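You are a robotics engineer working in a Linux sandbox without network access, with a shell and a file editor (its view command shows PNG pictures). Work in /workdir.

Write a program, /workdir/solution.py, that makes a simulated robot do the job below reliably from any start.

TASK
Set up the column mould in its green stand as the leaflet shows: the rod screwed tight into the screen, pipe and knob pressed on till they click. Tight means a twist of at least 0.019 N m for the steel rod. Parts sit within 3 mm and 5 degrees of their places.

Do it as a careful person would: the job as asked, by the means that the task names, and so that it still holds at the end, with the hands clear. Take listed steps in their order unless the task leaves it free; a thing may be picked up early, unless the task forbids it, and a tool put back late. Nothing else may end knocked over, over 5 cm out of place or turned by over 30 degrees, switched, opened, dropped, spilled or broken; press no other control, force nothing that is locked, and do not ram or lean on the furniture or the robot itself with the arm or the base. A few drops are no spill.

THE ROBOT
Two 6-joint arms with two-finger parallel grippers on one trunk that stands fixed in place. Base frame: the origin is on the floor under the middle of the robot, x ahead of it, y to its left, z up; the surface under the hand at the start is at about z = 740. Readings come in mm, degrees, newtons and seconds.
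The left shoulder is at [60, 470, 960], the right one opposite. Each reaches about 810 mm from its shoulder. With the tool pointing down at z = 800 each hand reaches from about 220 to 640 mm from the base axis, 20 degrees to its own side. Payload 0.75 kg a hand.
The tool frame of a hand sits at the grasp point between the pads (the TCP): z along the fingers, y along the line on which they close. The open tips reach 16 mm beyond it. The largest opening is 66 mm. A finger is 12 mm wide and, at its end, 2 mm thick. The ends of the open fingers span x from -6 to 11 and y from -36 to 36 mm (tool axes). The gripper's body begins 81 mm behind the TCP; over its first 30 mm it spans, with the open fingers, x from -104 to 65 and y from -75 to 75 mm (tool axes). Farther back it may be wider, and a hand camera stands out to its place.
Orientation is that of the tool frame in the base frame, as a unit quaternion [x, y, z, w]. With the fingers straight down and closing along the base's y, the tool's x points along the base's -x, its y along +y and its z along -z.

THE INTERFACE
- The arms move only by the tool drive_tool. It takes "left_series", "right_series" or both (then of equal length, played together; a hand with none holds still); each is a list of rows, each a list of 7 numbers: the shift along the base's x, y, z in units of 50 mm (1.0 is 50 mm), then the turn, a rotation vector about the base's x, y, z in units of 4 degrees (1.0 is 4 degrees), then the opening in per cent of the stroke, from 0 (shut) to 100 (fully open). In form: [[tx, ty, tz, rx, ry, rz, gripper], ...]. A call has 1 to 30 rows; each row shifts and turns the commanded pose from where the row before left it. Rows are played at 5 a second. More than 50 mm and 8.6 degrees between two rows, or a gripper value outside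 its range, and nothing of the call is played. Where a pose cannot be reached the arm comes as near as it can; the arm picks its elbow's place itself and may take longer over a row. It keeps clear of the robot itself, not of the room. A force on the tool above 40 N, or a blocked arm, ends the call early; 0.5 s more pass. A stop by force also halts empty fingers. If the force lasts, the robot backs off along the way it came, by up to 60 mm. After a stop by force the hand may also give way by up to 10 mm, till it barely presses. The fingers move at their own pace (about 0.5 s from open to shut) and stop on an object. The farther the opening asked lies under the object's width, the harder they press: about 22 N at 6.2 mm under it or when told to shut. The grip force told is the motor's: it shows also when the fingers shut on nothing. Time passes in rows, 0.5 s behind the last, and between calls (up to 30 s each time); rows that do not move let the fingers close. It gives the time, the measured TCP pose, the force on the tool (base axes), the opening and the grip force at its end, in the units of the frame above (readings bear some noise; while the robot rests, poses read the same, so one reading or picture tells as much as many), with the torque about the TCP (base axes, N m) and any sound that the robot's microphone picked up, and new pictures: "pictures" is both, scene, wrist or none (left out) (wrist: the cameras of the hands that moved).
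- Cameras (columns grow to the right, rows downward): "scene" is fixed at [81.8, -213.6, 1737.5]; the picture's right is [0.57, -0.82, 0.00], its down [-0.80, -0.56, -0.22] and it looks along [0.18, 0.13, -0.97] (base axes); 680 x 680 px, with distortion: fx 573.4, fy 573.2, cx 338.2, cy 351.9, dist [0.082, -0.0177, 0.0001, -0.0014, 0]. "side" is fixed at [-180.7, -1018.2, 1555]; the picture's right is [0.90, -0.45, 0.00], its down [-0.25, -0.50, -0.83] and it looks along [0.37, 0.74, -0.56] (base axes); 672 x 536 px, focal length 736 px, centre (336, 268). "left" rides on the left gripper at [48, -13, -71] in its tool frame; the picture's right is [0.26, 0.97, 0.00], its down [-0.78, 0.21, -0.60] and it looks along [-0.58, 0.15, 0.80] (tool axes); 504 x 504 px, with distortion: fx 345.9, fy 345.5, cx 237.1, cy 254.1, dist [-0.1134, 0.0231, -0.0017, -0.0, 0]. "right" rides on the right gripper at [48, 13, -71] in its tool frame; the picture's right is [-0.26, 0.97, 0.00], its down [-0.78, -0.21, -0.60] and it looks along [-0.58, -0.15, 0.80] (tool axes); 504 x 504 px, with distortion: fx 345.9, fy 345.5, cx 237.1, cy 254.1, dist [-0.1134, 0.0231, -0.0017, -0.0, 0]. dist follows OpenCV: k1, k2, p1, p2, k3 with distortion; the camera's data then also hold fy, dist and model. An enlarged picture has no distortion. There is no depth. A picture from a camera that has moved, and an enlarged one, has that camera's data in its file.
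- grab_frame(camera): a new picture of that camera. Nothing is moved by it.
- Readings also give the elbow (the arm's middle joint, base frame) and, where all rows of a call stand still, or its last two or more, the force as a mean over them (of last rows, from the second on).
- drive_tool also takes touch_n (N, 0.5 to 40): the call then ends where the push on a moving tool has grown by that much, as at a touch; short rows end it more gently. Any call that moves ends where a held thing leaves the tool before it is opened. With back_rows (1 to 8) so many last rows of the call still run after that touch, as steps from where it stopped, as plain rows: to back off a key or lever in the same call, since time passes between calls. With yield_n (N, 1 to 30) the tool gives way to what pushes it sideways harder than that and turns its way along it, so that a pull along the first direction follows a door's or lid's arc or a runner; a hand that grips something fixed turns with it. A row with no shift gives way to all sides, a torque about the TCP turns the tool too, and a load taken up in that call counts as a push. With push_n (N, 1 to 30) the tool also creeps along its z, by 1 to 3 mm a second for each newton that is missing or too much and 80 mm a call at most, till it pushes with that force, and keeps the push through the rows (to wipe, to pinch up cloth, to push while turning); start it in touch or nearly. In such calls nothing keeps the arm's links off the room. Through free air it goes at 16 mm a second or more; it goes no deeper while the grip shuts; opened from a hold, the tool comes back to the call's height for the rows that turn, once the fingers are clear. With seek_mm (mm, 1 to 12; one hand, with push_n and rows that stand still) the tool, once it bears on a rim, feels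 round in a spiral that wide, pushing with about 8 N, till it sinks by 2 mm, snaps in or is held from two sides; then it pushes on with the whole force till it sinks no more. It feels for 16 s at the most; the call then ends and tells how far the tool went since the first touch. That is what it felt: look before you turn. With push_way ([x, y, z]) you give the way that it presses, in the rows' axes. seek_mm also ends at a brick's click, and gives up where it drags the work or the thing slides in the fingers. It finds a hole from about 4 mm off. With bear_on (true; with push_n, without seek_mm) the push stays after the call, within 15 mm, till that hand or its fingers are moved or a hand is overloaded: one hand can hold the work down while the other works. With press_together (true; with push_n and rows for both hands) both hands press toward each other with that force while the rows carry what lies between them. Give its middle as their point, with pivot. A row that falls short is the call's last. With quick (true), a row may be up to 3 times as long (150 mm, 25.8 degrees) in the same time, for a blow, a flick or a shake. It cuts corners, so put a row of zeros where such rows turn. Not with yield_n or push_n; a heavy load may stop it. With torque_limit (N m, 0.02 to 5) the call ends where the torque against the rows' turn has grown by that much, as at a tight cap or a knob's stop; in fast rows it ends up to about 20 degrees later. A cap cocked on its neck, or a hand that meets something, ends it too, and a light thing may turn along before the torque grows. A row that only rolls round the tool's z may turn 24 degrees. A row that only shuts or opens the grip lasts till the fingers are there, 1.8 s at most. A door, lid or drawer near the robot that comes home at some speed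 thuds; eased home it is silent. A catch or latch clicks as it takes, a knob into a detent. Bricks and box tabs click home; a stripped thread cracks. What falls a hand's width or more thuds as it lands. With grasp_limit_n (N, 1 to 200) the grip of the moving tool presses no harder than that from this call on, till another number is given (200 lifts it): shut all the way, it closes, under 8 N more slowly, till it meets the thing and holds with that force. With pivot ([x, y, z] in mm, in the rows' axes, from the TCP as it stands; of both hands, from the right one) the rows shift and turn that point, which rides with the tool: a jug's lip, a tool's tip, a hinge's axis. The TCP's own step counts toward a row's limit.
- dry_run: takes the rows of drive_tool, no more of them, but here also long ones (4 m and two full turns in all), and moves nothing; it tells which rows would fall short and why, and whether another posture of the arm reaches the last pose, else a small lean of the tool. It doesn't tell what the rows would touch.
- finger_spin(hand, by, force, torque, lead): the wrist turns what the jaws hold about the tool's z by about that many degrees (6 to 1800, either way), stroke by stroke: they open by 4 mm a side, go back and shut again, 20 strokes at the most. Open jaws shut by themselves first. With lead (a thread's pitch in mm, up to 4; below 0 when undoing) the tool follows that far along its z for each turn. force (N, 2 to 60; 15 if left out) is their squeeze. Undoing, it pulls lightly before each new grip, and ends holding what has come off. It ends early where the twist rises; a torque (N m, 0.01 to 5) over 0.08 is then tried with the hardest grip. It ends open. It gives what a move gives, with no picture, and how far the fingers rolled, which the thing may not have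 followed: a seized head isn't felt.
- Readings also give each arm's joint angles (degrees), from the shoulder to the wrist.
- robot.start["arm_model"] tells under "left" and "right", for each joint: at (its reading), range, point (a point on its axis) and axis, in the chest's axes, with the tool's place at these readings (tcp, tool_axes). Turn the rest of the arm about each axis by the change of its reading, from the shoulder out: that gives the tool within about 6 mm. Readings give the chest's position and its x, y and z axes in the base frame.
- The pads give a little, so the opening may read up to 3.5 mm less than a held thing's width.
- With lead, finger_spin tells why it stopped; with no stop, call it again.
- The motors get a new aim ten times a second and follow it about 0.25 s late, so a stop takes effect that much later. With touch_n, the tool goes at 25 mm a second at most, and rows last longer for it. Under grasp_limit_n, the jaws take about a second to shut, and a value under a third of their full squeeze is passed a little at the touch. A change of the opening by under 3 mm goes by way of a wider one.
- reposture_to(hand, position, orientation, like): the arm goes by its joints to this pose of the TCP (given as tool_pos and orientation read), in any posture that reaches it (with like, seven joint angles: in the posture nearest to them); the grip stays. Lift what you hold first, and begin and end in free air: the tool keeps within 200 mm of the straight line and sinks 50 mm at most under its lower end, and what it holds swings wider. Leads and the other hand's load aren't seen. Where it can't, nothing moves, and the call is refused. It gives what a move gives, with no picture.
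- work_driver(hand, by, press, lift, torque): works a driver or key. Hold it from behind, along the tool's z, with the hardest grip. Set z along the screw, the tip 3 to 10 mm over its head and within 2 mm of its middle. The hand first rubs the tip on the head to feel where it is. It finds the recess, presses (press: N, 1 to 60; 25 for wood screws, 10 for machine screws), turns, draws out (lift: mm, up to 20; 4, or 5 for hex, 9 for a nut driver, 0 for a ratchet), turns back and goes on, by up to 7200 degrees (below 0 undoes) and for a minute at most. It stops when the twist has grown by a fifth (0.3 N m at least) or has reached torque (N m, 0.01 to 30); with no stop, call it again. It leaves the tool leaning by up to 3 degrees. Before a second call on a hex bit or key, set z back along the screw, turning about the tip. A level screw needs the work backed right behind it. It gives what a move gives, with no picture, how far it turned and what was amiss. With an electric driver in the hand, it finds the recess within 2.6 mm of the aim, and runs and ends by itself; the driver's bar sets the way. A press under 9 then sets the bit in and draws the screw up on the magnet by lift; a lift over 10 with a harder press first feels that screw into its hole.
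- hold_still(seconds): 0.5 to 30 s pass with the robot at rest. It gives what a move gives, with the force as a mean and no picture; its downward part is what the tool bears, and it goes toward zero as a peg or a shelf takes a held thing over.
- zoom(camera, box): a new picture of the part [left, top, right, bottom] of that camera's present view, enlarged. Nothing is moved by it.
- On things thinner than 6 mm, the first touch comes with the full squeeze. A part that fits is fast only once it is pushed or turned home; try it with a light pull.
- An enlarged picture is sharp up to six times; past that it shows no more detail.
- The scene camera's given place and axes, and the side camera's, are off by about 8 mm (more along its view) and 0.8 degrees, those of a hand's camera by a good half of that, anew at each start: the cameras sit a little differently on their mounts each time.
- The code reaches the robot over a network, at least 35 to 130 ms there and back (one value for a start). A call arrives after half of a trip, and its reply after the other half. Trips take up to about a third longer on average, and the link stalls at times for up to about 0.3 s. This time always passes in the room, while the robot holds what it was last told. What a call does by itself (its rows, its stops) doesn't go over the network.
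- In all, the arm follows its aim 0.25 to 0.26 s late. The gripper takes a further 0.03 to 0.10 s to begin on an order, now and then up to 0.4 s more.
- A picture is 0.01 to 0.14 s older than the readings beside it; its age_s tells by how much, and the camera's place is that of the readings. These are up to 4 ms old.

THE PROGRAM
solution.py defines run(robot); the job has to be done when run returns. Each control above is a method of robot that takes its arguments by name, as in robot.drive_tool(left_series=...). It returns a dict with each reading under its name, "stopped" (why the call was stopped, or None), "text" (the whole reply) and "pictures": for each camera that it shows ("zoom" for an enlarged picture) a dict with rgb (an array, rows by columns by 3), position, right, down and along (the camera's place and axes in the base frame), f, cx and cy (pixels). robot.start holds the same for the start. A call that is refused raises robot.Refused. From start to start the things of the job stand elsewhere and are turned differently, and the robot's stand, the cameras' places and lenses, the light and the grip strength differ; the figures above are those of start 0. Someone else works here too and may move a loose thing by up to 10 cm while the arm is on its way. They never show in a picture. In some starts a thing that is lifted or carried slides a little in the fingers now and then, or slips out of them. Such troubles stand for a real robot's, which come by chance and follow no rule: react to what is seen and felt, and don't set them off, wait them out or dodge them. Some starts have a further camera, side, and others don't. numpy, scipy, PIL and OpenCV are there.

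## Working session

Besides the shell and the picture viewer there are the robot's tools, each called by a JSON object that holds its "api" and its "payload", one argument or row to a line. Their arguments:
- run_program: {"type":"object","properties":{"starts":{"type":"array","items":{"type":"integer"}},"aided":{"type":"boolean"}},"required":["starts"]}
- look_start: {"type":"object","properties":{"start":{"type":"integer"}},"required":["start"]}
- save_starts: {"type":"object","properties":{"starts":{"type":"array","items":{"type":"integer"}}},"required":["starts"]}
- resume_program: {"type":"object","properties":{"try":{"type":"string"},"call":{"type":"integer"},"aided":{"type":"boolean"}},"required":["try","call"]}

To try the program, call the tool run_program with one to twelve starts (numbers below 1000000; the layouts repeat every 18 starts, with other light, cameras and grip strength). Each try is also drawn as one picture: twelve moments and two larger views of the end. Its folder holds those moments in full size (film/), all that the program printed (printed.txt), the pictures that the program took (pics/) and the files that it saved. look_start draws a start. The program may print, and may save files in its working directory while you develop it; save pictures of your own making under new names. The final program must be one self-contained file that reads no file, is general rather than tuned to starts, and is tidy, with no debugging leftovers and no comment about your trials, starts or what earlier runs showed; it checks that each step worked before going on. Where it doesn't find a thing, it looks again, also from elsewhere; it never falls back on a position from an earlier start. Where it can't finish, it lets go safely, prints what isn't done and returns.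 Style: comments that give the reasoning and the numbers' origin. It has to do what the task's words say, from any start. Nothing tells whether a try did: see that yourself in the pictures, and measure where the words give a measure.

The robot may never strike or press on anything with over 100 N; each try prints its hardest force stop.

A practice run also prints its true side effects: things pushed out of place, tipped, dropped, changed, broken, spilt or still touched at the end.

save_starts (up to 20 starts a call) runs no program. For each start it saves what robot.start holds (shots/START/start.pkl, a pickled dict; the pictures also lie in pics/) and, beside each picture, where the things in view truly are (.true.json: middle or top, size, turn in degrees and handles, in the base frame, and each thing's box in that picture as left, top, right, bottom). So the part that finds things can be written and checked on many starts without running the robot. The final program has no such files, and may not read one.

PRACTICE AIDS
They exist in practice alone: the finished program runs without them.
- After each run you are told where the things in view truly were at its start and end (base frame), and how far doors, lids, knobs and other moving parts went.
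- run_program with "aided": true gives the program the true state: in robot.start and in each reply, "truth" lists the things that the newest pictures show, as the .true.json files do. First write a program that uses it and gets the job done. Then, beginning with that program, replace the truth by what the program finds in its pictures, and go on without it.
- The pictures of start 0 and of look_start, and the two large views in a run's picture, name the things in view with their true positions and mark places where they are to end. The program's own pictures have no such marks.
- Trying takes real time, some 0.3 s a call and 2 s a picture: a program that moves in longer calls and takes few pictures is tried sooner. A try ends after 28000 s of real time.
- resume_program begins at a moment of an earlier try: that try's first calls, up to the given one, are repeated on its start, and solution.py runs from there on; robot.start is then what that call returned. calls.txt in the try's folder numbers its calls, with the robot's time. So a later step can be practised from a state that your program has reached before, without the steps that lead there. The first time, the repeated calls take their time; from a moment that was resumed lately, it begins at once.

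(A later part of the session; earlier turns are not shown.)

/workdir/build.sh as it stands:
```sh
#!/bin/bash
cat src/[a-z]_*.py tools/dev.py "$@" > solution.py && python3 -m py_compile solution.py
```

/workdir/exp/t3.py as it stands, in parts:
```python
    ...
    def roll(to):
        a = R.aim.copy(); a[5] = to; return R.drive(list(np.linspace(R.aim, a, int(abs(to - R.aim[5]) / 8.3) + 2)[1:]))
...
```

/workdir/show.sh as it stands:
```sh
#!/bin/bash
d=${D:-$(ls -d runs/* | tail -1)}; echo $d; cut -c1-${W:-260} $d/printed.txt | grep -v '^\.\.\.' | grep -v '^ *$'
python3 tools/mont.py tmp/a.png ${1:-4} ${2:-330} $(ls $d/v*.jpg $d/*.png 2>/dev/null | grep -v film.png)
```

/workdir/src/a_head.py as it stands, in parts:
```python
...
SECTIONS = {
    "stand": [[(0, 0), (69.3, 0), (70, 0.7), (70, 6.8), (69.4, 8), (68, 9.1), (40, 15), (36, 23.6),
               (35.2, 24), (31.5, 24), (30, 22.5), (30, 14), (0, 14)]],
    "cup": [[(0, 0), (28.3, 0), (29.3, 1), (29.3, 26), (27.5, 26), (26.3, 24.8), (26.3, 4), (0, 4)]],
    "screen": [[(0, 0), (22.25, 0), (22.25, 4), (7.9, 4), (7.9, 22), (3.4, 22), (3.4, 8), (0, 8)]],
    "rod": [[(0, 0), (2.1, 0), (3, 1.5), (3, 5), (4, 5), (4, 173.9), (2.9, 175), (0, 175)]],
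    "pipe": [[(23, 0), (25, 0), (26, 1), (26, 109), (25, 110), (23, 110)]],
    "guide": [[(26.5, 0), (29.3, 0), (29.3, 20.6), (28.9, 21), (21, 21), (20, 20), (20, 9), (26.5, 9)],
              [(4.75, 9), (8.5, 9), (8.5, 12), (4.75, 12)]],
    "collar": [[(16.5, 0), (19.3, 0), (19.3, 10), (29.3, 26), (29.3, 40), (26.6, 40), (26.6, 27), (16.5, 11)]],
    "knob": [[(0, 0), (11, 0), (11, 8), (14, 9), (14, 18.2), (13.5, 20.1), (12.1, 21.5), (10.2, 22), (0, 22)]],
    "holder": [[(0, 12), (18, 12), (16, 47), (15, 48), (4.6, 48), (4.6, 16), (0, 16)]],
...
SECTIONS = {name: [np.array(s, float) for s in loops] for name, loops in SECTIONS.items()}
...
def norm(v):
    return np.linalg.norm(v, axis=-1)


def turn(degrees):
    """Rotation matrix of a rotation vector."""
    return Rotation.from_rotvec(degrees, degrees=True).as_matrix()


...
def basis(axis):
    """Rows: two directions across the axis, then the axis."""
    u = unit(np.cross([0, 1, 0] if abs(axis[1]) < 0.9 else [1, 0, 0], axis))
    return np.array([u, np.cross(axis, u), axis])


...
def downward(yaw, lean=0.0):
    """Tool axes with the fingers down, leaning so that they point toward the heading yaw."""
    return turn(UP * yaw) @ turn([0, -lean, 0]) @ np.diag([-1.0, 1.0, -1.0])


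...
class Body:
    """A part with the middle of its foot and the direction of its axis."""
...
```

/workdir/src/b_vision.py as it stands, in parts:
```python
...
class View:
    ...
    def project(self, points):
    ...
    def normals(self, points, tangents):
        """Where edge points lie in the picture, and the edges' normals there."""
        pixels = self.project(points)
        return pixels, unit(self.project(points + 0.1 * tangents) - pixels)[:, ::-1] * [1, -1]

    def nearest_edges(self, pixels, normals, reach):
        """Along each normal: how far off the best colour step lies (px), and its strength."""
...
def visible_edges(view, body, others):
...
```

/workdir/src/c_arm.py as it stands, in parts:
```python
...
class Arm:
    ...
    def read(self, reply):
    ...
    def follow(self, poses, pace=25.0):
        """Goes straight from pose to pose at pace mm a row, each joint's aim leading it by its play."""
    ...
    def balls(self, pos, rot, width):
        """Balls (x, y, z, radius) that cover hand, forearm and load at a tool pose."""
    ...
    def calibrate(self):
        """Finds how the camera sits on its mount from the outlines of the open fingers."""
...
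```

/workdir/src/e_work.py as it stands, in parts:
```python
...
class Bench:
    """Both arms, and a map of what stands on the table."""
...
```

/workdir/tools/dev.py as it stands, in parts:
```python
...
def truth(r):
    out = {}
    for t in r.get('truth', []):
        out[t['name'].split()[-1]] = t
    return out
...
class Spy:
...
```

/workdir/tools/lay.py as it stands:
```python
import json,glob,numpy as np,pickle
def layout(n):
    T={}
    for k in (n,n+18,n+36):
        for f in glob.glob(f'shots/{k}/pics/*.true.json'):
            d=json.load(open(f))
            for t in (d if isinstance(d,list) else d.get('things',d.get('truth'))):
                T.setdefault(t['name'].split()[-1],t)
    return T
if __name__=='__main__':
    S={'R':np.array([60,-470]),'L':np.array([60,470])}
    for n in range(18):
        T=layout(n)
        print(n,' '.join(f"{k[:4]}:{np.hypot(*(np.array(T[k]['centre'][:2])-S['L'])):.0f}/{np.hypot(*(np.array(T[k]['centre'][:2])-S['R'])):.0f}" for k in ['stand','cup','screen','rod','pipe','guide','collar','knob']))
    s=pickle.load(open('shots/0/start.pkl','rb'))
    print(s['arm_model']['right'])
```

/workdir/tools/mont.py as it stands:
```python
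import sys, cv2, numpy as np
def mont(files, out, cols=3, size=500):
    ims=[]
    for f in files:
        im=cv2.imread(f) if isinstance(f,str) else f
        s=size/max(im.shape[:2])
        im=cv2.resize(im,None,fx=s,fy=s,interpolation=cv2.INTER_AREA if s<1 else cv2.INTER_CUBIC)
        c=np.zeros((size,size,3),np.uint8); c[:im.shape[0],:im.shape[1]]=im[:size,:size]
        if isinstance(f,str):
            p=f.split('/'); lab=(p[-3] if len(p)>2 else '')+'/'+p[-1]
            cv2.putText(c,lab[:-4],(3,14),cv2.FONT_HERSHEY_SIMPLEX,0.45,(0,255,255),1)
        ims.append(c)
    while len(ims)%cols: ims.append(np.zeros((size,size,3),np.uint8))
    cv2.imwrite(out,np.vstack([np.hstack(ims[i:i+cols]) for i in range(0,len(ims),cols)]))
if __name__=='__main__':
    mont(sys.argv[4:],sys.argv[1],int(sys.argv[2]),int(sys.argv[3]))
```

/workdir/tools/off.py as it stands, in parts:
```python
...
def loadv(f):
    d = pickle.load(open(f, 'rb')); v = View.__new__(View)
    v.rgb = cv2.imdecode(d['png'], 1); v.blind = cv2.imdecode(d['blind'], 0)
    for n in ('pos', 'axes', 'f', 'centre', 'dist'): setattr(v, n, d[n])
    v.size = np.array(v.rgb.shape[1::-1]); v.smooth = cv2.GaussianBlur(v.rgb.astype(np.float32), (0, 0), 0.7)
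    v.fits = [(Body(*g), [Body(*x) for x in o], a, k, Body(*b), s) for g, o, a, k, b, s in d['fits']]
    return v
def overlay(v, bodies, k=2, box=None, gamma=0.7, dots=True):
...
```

```bash
cd /workdir; W=230 ./show.sh 6 260 2>/dev/null
```

```text
runs/030_start15
['stand', 'cup', 'screen', 'rod', 'pipe', 'guide', 'collar', 'knob', 'holder']
PLAN guide right 15 1.0533731374725308
   [16 t=575.6] at grasp right p [ 332.3 -313.8  762.7] z-axis [12.63 -9.14] F [-6.  -4.8  7.8] T [-0.29, 0.12, -0.15] w 65.6 0.1 aim-q-sag [-0.01  0.99 -0.1  -0.05 -0.12 -0.1 ]
   [17 t=577.0] gripped right p [ 333.  -312.6  762.4] z-axis [12.82 -8.85] F [-4.2 -3.8  5.3] T [-0.1, 0.07, -0.12] w 57.3 33.2 aim-q-sag [ 0.02  0.67 -0.08 -0.08 -0.05 -0.14]
   v0019 fit guide [ 338.39 -312.05  779.92] tilt [-1.01  1.69] q 0.61 moved [0.93 1.38 1.12]
   load [ 4.6   0.14 20.73] [-0.25 -0.   -0.97]
   v0021 fit guide [397.93   3.65 958.12] tilt [ 0.59 -3.11] q 0.69 moved [-0.02 -0.08 -0.02]
   load [ 4.69  0.11 20.73] [-0.25 -0.   -0.97]
   v0021 fit rod [368.44 -27.72 775.24] tilt [-0.    0.02] q 0.50 moved [ 4.44 -2.72  0.24]
False height over stand foot 197.93219262401695
   v0039 fit guide [370.11 -27.21 938.15] tilt [-0.46 -0.43] q 0.64 moved [-0.    0.01 -0.02]
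   load [ 4.69  0.12 20.75] [-0.25 -0.   -0.97]
   TRUE guide [368.0, -23.0, 950.0] z[939.0, 961.0] tilt 1 yaw -174.0; rod [364.0, -26.0, 862.0] z[774.0, 949.0] tilt 0 yaw 133.0; pipe [364.0, -25.0, 813.0] z[758.0, 868.0] tilt 0 yaw -154.0
   [41 drive_tool t=603.6] stopped=None ['heard: thud']
   v0043 fit guide [367.66 -27.03 942.14] tilt [-0.77  0.46] q 0.06 moved [-0.96  0.49  3.2 ]
   TRUE guide [555.0, -65.0, 750.0] z[740.0, 761.0] tilt 180 yaw -109.0; rod [364.0, -26.0, 863.0] z[775.0, 950.0] tilt 0 yaw 133.0; pipe [364.0, -25.0, 813.0] z[758.0, 868.0] tilt 0 yaw -154.0
PLAN collar left 25 1.6725554197203962
   [54 t=621.7] at grasp left p [465.1 129.7 781.8] z-axis [  4.76 -23.57] F [ 3.3 -2.   5.8] T [0.13, 0.3, -0.19] w 65.9 0.2 aim-q-sag [ 0.02  1.17  0.21  0.06 -0.13  0.1 ]
   [55 t=623.1] gripped left p [465.3 129.3 781.3] z-axis [  4.86 -23.71] F [ 4.6 -2.8  5.8] T [0.06, 0.41, -0.19] w 56.2 33.2 aim-q-sag [ 0.02  1.17  0.24 -0.01 -0.16  0.01]
   v0057 fit collar [463.8  128.16 776.6 ] tilt [ 0.09 -0.26] q 0.77 moved [ 1.95 -2.22  1.73]
   load [14.76  0.16 38.44] [-0.42  0.   -0.91]
   v0059 fit collar [377.89 -44.48 972.37] tilt [-1.22  0.6 ] q 0.81 moved [ 0.22 -0.35 -0.36]
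   load [14.54  0.16 38.95] [-0.41 -0.   -0.91]
   v0059 fit rod [362.21 -29.68 773.22] tilt [0.62 0.38] q 0.89 moved [-1.79 -4.68 -1.78]
False height over stand foot 113.52227074373087
   v0103 fit collar [364.49 -31.34 851.49] tilt [0.16 1.04] q 0.56 moved [ 0.4  -0.43 -0.25]
   load [14.12  0.27 39.42] [-0.41 -0.   -0.91]
   TRUE collar [364.0, -27.0, 871.0] z[851.0, 891.0] tilt 1 yaw 106.0; rod [364.0, -27.0, 862.0] z[775.0, 950.0] tilt 1 yaw 133.0; pipe [364.0, -26.0, 813.0] z[758.0, 868.0] tilt 1 yaw -154.0
   v0107 fit collar [363.45 -27.8  852.7 ] tilt [-0.94 -1.34] q 0.93 moved [-0.44  3.34  0.71]
   TRUE collar [364.0, -25.0, 871.0] z[850.0, 893.0] tilt 2 yaw 107.0; rod [364.0, -26.0, 863.0] z[775.0, 950.0] tilt 0 yaw 133.0; pipe [364.0, -26.0, 813.0] z[758.0, 868.0] tilt 0 yaw -154.0
PLAN knob right 25 1.5623162494335747
   [118 t=687.5] at grasp right p [507.9 -92.3 762.9] z-axis [21.11  9.31] F [-3.1 -3.2  4.1] T [-0.26, 0.32, -0.07] w 53.9 0.1 aim-q-sag [ 0.03  0.88  0.03 -0.05 -0.15 -0.03]
   [119 t=688.8] gripped right p [509.1 -92.1 761.9] z-axis [21.5   9.52] F [-1.3 -2.3  2.6] T [0.25, -0.21, 0.1] w 26.0 32.7 aim-q-sag [0.1  0.56 0.02 0.02 0.12 0.05]
   v0121 fit knob [508.68 -93.44 766.63] tilt [1.49 2.12] q 0.98 moved [1.64 1.01 0.11]
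   load [ 7.16 -0.01 23.2 ] [-0.42  0.   -0.91]
   v0123 fit knob [383.72   1.67 977.55] tilt [ 0.33 -1.24] q 0.98 moved [ 0.3   0.38 -0.43]
   load [ 6.91 -0.05 23.8 ] [-0.42  0.   -0.91]
   v0123 fit rod [364. -25. 775.] tilt [0. 0.] q 0.00 moved [0. 0. 0.]
   [125] feed miss [-0.83 -1.72] h 186.1 push -8.8 lean [13.26 20.05] F [10.  13.7  2.5] Tz 0.01
   [126] feed miss [-1.19 -1.1 ] h 186.1 push -8.0 lean [13.35 20.09] F [6.3 9.1 0.7] Tz -0.01
   [127] feed miss [-1.19 -1.1 ] h 186.2 push -6.6 lean [13.35 20.09] F [ 2.9  1.1 -1.5] Tz 0.02
   [128] feed miss [-0.78 -2.11] h 186.2 push -6.3 lean [13.35 19.86] F [-5.2 -7.7 -6.6] Tz 0.0
   [129] feed miss [-1.14 -1.79] h 186.4 push -3.3 lean [13.44 19.91] F [-5.  -8.9 -3.5] Tz 0.03
   [130] feed miss [-0.17  0.  ] h 189.8 push -2.0 lean [13.57 20.12] F [ -9.6 -13.6  -5.1] Tz 0.01
   [131] feed miss [-1.26  0.73] h 189.9 push -1.3 lean [13.21 20.37] F [ -9.9 -14.5  -4.7] Tz -0.03
   [132] feed miss [-1.15  0.42] h 188.0 push -1.7 lean [13.2  20.14] F [-10.4 -14.1  -5. ] Tz -0.01
   [133] feed miss [-1.05  0.42] h 187.7 push -0.4 lean [13.2  20.14] F [-7.  -7.9 -0.2] Tz -0.04
   [134] feed miss [-0.75  0.72] h 187.1 push -0.9 lean [13.2  20.14] F [-3.5 -4.4  1.4] Tz -0.02
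   [135] feed miss [-0.29  0.79] h 185.3 push -1.0 lean [13.13 19.86] F [-4.3 -4.5  1.1] Tz -0.04
   [136] feed miss [0.11 0.79] h 185.1 push 0.0 lean [13.13 19.86] F [-2.2 -1.7  3.9] Tz -0.04
   [137] feed miss [0.99 0.33] h 184.6 push 0.9 lean [13.32 19.95] F [1.5 2.9 7.6] Tz -0.05
   [138] feed miss [0.99 0.23] h 182.4 push 0.2 lean [13.32 19.95] F [1.4 2.6 6.7] Tz 0.02
   [139] feed miss [ 0.89 -0.17] h 180.3 push -0.9 lean [13.32 19.95] F [2.2 2.9 5.6] Tz -0.02
   [140] feed miss [ 0.59 -0.37] h 179.0 push -0.6 lean [13.32 19.95] F [2.3 3.8 6.3] Tz -0.04
   [141] feed miss [0.28 0.03] h 177.3 push -0.5 lean [13.09 19.93] F [-0.2 -0.6  4.2] Tz 0.01
   [142] feed miss [ 0.16 -0.44] h 176.0 push -1.4 lean [13.03 19.8 ] F [2.4 4.5 5.6] Tz -0.01
   [143] feed miss [ 0.65 -0.69] h 175.4 push -0.9 lean [13.2  19.91] F [2.1 2.3 5.4] Tz 0.04
   [144] feed miss [ 0.69 -0.77] h 174.4 push 0.5 lean [13.29 19.96] F [2.7 2.3 7.2] Tz 0.01
   [145] feed miss [ 0.35 -1.09] h 172.7 push -0.2 lean [13.22 19.89] F [2.7 0.9 5.8] Tz 0.02
   [146] feed miss [ 0.02 -0.51] h 171.5 push 0.7 lean [13.37 19.86] F [2.4 1.  6.9] Tz -0.03
   [147] feed miss [0.46 0.22] h 171.3 push 1.7 lean [13.45 20.14] F [2.5 3.5 8.9] Tz -0.02
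   [148] feed miss [0.56 0.32] h 171.2 push 2.5 lean [13.45 20.14] F [-1.  -2.3  7. ] Tz 0.02
   [149] feed miss [0.65 0.87] h 171.2 push 2.9 lean [13.63 20.25] F [-1.1 -2.5  7.4] Tz 0.0
   [150] feed miss [0.31 0.65] h 171.1 push 2.7 lean [13.54 20.21] F [0.9 1.3 9. ] Tz 0.06
   [151] feed miss [-0.07  0.77] h 170.7 push 5.8 lean [13.39 20.23] F [-2.  -3.3 10.4] Tz -0.01
   [152] feed miss [-0.65  0.52] h 170.7 push 4.7 lean [13.2  20.14] F [-1.3 -0.9 10. ] Tz 0.01
   [153] feed miss [-0.53  0.69] h 170.7 push 6.7 lean [13.24 20.28] F [ 1.5  3.2 14.5] Tz 0.0
   [154] feed miss [0.06 0.42] h 170.6 push 6.3 lean [13.42 20.17] F [-0.7 -1.4 11.9] Tz -0.01
   [155] feed miss [-0.2   0.64] h 170.5 push 8.6 lean [13.25 20.22] F [-2.  -1.2 14.4] Tz -0.03
   [156] feed miss [0.03 0.2 ] h 170.6 push 8.3 lean [13.28 20.15] F [-5.5 -6.5 11.3] Tz -0.04
   [157] feed miss [0.03 0.1 ] h 170.6 push 9.8 lean [13.28 20.15] F [ 0.  -0.6 16.5] Tz -0.06
   [158] feed miss [-0.17  0.26] h 170.5 push 10.1 lean [13.1  20.27] F [-3.7 -3.7 14.9] Tz 0.02
False height over stand foot 205.50269442848435
   v0159 fit knob [363.91 -25.1  945.89] tilt [-0.64  0.88] q 0.90 moved [ 0.08 -0.36  0.39]
   load [ 6.98 -0.32 23.34] [-0.43  0.02 -0.9 ]
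   TRUE knob [361.0, -21.0, 960.0] z[949.0, 972.0] tilt 1 yaw -113.0; rod [364.0, -25.0, 862.0] z[774.0, 949.0] tilt 0 yaw 133.0; pipe [364.0, -25.0, 813.0] z[758.0, 868.0] tilt 0 yaw -154.0
   v0163 fit knob [360.48 -21.94 943.57] tilt [-0.19 -0.43] q 0.15 moved [-2.82  2.76 -2.92]
   TRUE knob [195.0, 263.0, 751.0] z[740.0, 762.0] tilt 180 yaw 66.0; rod [364.0, -25.0, 863.0] z[775.0, 950.0] tilt 0 yaw 133.0; pipe [364.0, -25.0, 813.0] z[758.0, 868.0] tilt 0 yaw -154.0
```

View /workdir/tmp/a.png

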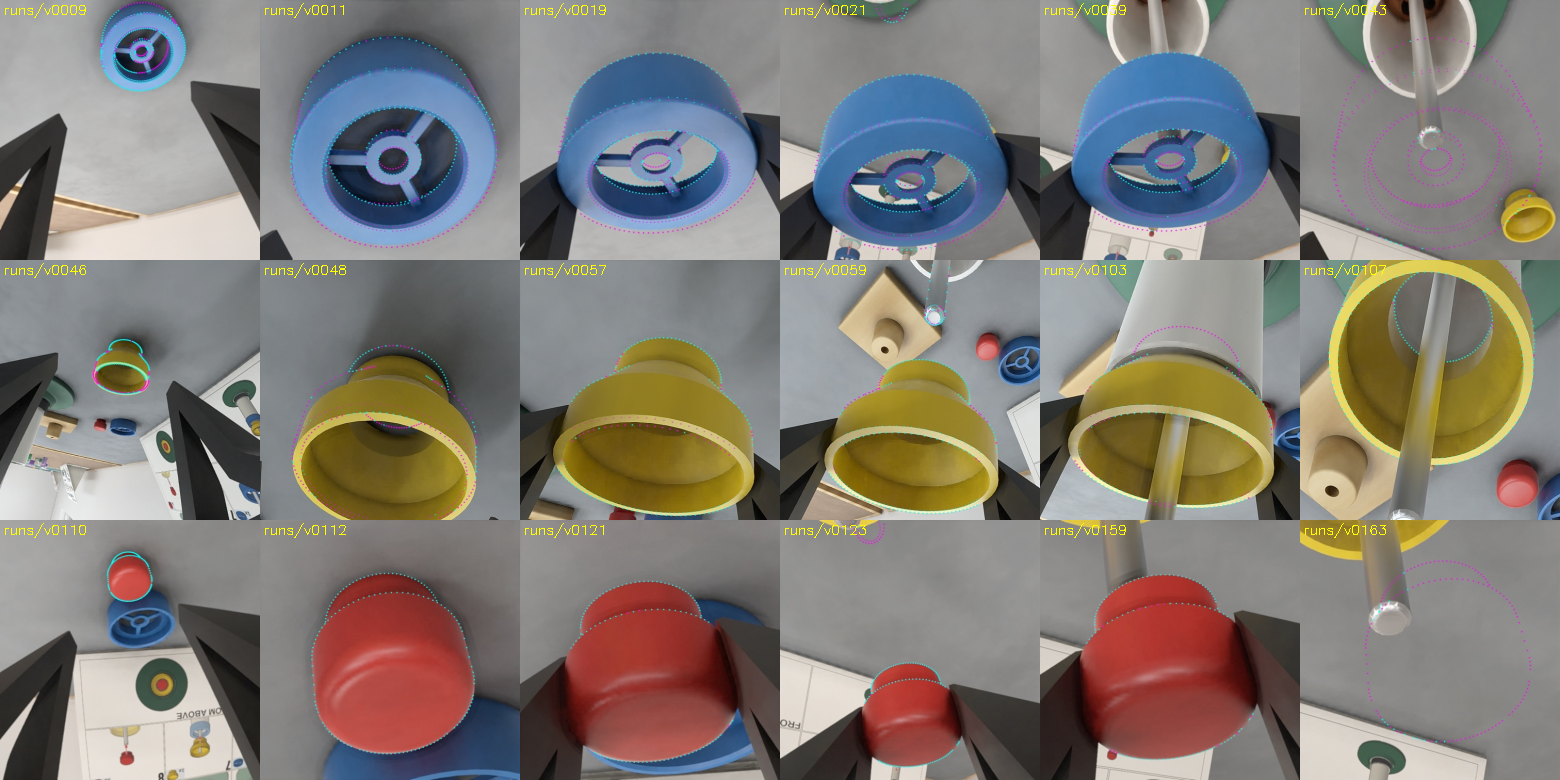

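```bash
cd /workdir; cat > tmp/g.py <<'EOF'
exec(open('tools/off.py').read())
ims=[]
for t in ('0011','0019','0057','0107'):
    v=loadv(f'runs/030_start15/v{t}.pkl'); b=v.fits[0][4]
    ims.append(overlay(v,[b],k=2))
mont(ims,'tmp/a.png',2,700)
EOF
python3 tmp/g.py
```

```text
(no output)
```

View /workdir/tmp/a.png

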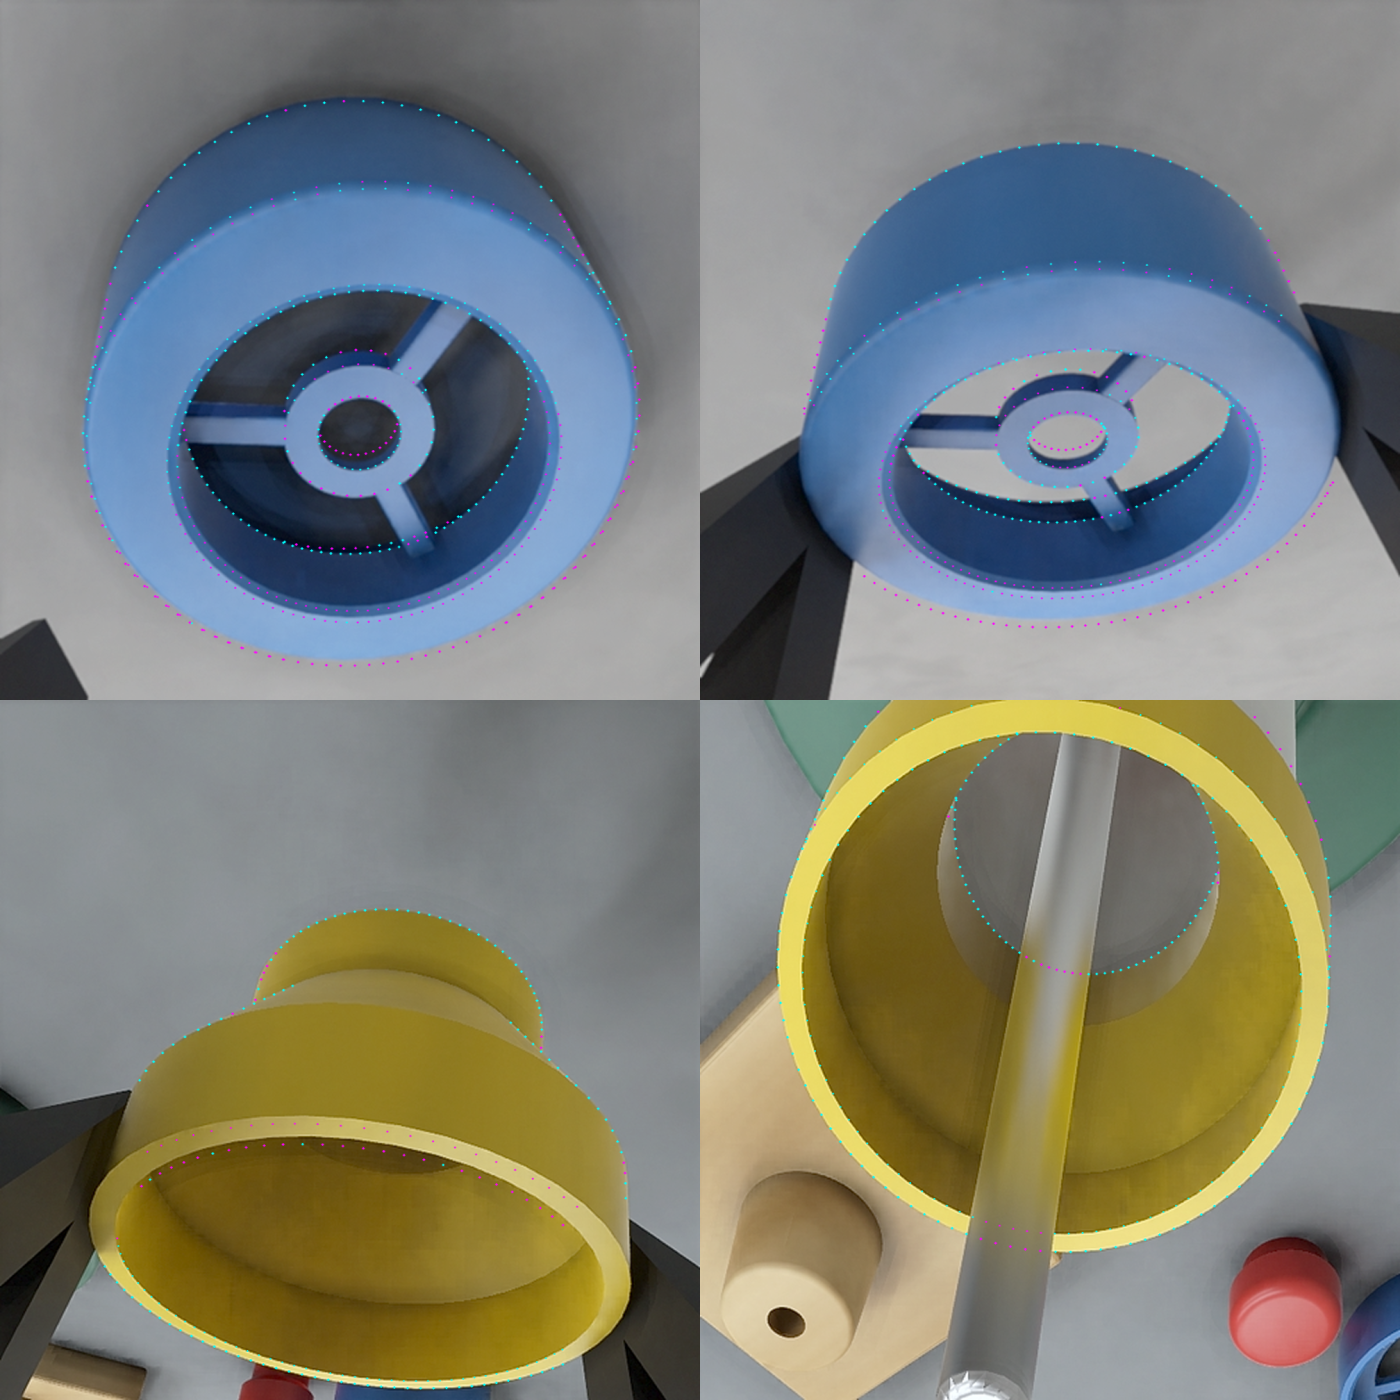

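```bash
cd /workdir; cat > tools/secfit.py <<'EOF'
exec(open('/workdir/tools/off.py').read())
from scipy.optimize import least_squares
def circle_pts(view, body, name):
    # returns for every visible circle-edge point: (loop, vertex index, angle, outline)
    p, t, o = visible_edges(view, body, view.others); ax = basis(body.axis); l = (p - body.foot) @ ax.T; lt = t @ ax.T
    r = np.hypot(l[:, 0], l[:, 1]); a = np.arctan2(l[:, 1], l[:, 0]); V = np.vstack(SECTIONS[name]); N = np.vstack([np.roll(s, -1, 0) for s in SECTIONS[name]])
    P = np.c_[r, l[:, 2]]; d = N - V
    s = np.clip(((P[:, None] - V) * d).sum(-1) / (d * d).sum(-1), 0, 1); dist = norm(P[:, None] - V - s[..., None] * d); k = dist.argmin(1)
    return k, s[np.arange(len(k)), k], a, p, t, o
def secfit(name, make, x0, views, reaches=(8, 6, 5, 4, 3, 3, 2, 2, 2), prior=0.3):
    x = np.array(x0, float); bodies = [v.body for v in views]
    def setsec(x): SECTIONS[name] = [np.array(s, float) for s in make(*x)]
    for reach in reaches:
        setsec(x); data = []
        for v, b in zip(views, bodies):
            k, s, a, p, t, o = circle_pts(v, b, name); px, nr = v.normals(p, t); off, st = v.nearest_edges(px, nr, reach)
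            data.append((k, s, a, px + off[:, None] * nr, nr, np.minimum(st / 8, 1) * np.where(o, 1, 0.4), o, off, st))
        def pose(b, d):
            R = turn(d[3:] @ basis(b.axis)[:2]); return b.foot + d[:3], basis(b.axis) @ R.T
        def res(y):
            S = [np.array(s, float) for s in make(*y[:len(x)])]; V = np.vstack(S); N = np.vstack([np.roll(s, -1, 0) for s in S]); out = [prior * (y[:len(x)] - x0)]
            for i, (v, b, (k, s, a, tgt, nr, w, *_)) in enumerate(zip(views, bodies, data)):
                f, ax = pose(b, y[len(x) + 5 * i:][:5]); rh = V[k] + s[:, None] * (N[k] - V[k])
                P = np.c_[rh[:, 0] * np.cos(a), rh[:, 0] * np.sin(a), rh[:, 1]] @ ax + f
                out.append(((v.project(P) - tgt) * nr).sum(1) * w)
            return np.concatenate(out)
        y = least_squares(res, np.r_[x, np.zeros(5 * len(views))], loss='cauchy', f_scale=reach / 5).x
        x = y[:len(x)]; bodies = [Body(name, *(lambda f, ax: (f, ax[2]))(*pose(b, y[len(x) + 5 * i:][:5]))) for i, b in enumerate(bodies)]
    setsec(x)
    print(dict(zip(make.__code__.co_varnames, x.round(2).tolist())), [round(float(((np.abs(d[7]) < 1) & (d[8] > 2.5))[d[6]].mean()), 2) for d in data])
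    print([np.round(b.foot - v.body.foot, 1).tolist() for b, v in zip(bodies, views)])
    return bodies
def getv(f, name):
    v = loadv(f); g = [x for x in v.fits if x[4].name == name][-1]; v.body, v.others = g[4], g[1]; return v
EOF
cat > tmp/g.py <<'EOF'
exec(open('tools/secfit.py').read())
V=[getv(f'runs/030_start15/v{t}.pkl','guide') for t in ('0011','0019','0021','0039')]
def guide(c,H,ri,ci,hs,rs,rh,Rh,h0,h1):
    return [[(rs,0),(29.3,0),(29.3,H-c),(29.3-.293*c,H-.293*c),(29.3-c,H),(ri+ci,H),(ri,H-ci),(ri,hs),(rs,hs)],[(rh,h0),(Rh,h0),(Rh,h1),(rh,h1)]]
B=secfit('guide',guide,[1.5,21,20,1,10,26.3,4.75,8.5,10,12],V)
ims=[overlay(v,[b],k=2) for v,b in list(zip(V,B))[:2]]
V=[getv(f'runs/030_start15/v{t}.pkl','collar') for t in ('0057','0059','0107')]
def collar(r0,h1,h2,H,ri,r0i):
    return [[(r0i,0),(r0,0),(r0,h1),(29,h2),(29,H),(ri,H),(ri,h2),(r0i,h1)]]
B=secfit('collar',collar,[19.3,10,26,40,26.6,16.5],V)
ims+=[overlay(v,[b],k=2) for v,b in list(zip(V,B))[:2]]
mont(ims,'tmp/a.png',4,420)
EOF
python3 tmp/g.py
```

```text
{'c': 1.04, 'H': 20.84, 'ri': 19.89, 'ci': 1.0, 'hs': 9.87, 'rs': 27.55, 'rh': 4.74, 'Rh': 8.49, 'h0': 11.16, 'h1': 12.83} [0.88, 0.91, 0.91, 0.92]
[[-0.4, 0.2, -0.2], [0.2, -0.1, -0.8], [0.1, 0.2, -0.8], [0.1, 0.1, -0.8]]
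{'r0': 19.24, 'h1': 9.87, 'h2': 25.96, 'H': 38.81, 'ri': 26.4, 'r0i': 16.19} [0.99, 1.0, 0.96]
[[-0.4, 1.1, 1.7], [-1.0, 1.2, 1.9], [-0.7, 0.8, 2.7]]
```

View /workdir/tmp/a.png

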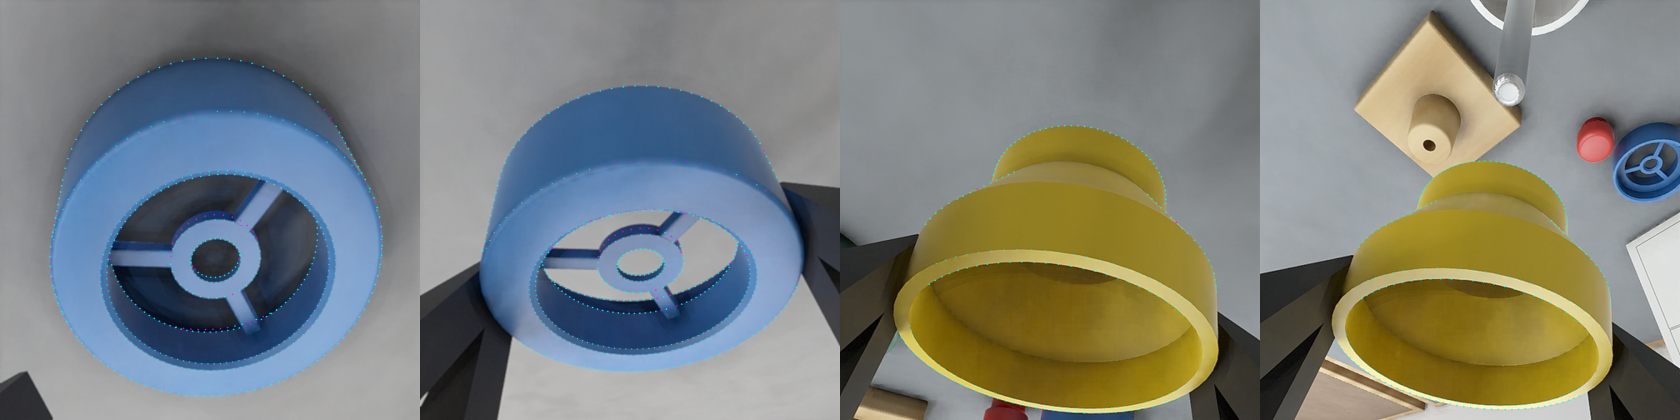

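```bash
cd /workdir; python3 - <<'EOF'
s=open('src/a_head.py').read()
a=s.index('    "guide": [['); b=s.index('    "knob": [[')
s=s[:a]+'''    "guide": [[(27.5, 0), (29.3, 0), (29.3, 19.9), (29, 20.6), (28.2, 20.9), (20.9, 20.9), (19.9, 19.9),
               (19.9, 10), (26.3, 10), (26.3, 1.2)],
              [(5.9, 10), (8.5, 10), (8.5, 12.9), (4.75, 12.9), (4.75, 11.2)]],
    "collar": [[(16.5, 0), (19.6, 0), (19.6, 10), (29.5, 26.4), (29.5, 39.5), (26.9, 39.5), (26.9, 26.4),
                (16.5, 10)]],
'''+s[b:]
open('src/a_head.py','w').write(s)
EOF
python3 tools/mont.py tmp/a.png 6 300 $(for i in $(seq 0 23); do echo shots/$i/pics/*scene.png; done)
```

```text
(no output)
```

View /workdir/tmp/a.png

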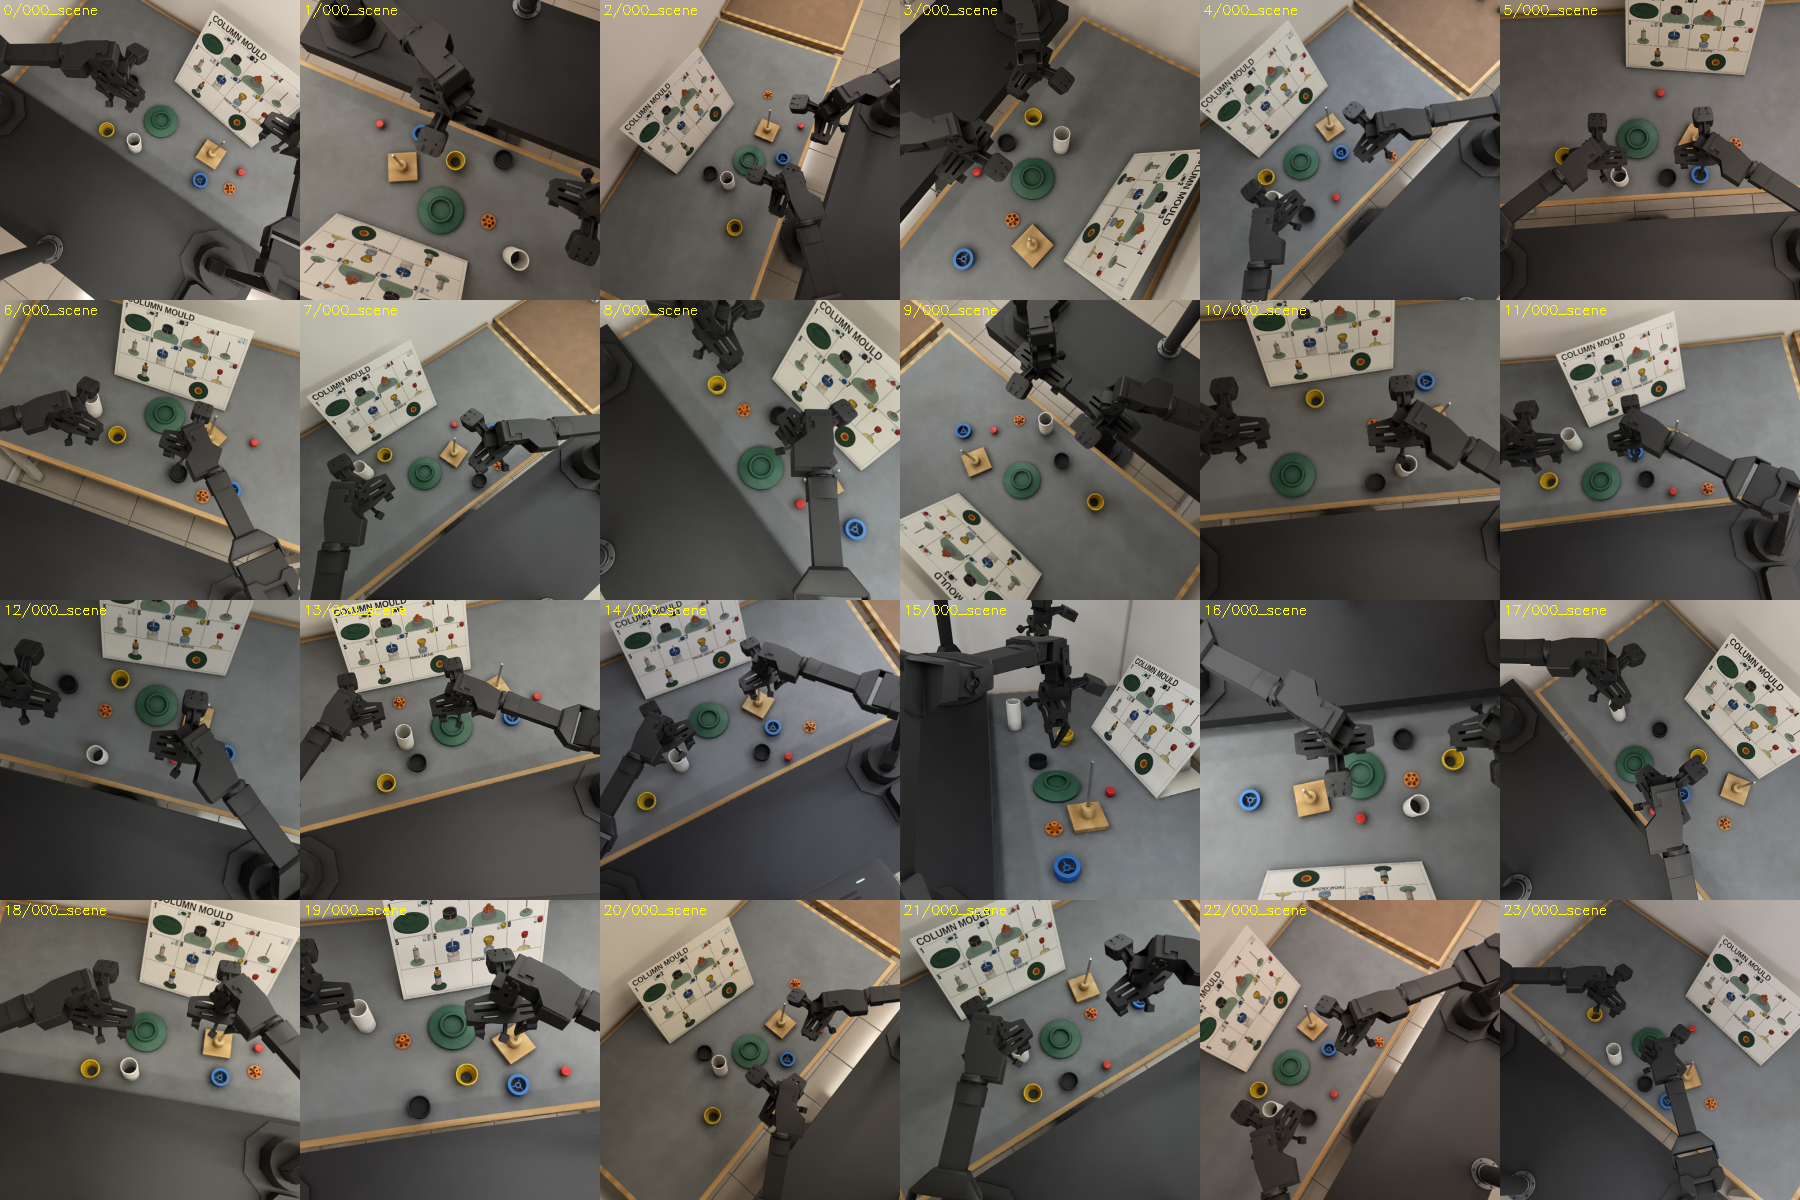

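```bash
cd /workdir; python3 - <<'EOF'
import sys; sys.path.insert(0,'tools')
from lay import *
P=[]
for n in range(18):
    T=layout(n); s=pickle.load(open(f'shots/{n}/start.pkl','rb'))
    print(n,' '.join(f"{k[:3]}({T[k]['centre'][0]:.0f},{T[k]['centre'][1]:.0f})" for k in ['stand','cup','screen','rod','pipe','guide','collar','knob','leaflet']), T['leaflet']['yaw'], np.round(s['pictures']['scene']['position']).astype(int).tolist())
H=np.array([pickle.load(open(f'shots/{n}/start.pkl','rb'))[k+'_tool_pos'] for n in range(58) for k in ('left','right')]).reshape(-1,2,3)
print(H.min(0),H.max(0),np.linalg.norm(H[:,0]-H[:,1],axis=1).min())
EOF
cat > exp/s1.py <<'EOF'
def run(robot):
    robot = Spy(robot); B = Bench(robot); out = {}
    for a in (B.left, B.right):
        ok = a.calibrate(); print(a.side, ok, a.camera_place)
        p = a.shoulder + [260, 0, 80]; a.follow([(np.r_[a.pos[:2], max(a.pos[2], 1040)], a.rot), (p, downward(0))], 32)
        out[a.side + '_arm'] = (a.pos, a.rot, a.balls(a.pos, a.rot, a.width))
    for c in ('scene', 'side'):
        try:
            r = robot.grab_frame(camera=c); out[c] = r['pictures'][c]; out[c + '_truth'] = truth(r)
        except robot.Refused as e: print(e)
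    pickle.dump(out, open('survey.pkl', 'wb'))
EOF
./build.sh exp/common.py exp/s1.py
```

```text
0 sta(402,-37) cup(474,163) scr(324,-408) rod(398,-278) pip(253,-13) gui(285,-298) col(241,115) kno(402,-410) lea(644,-205) -100.0 [82, -214, 1738]
1 sta(478,-4) cup(258,116) scr(454,143) rod(402,-166) pip(519,241) gui(282,-155) col(324,-20) kno(303,-290) lea(692,-76) -87.0 [499, 35, 1715]Traceback (most recent call last):
  File "<stdin>", line 6, in <module>
  File "<stdin>", line 6, in <genexpr>
KeyError: 'leaflet'
```

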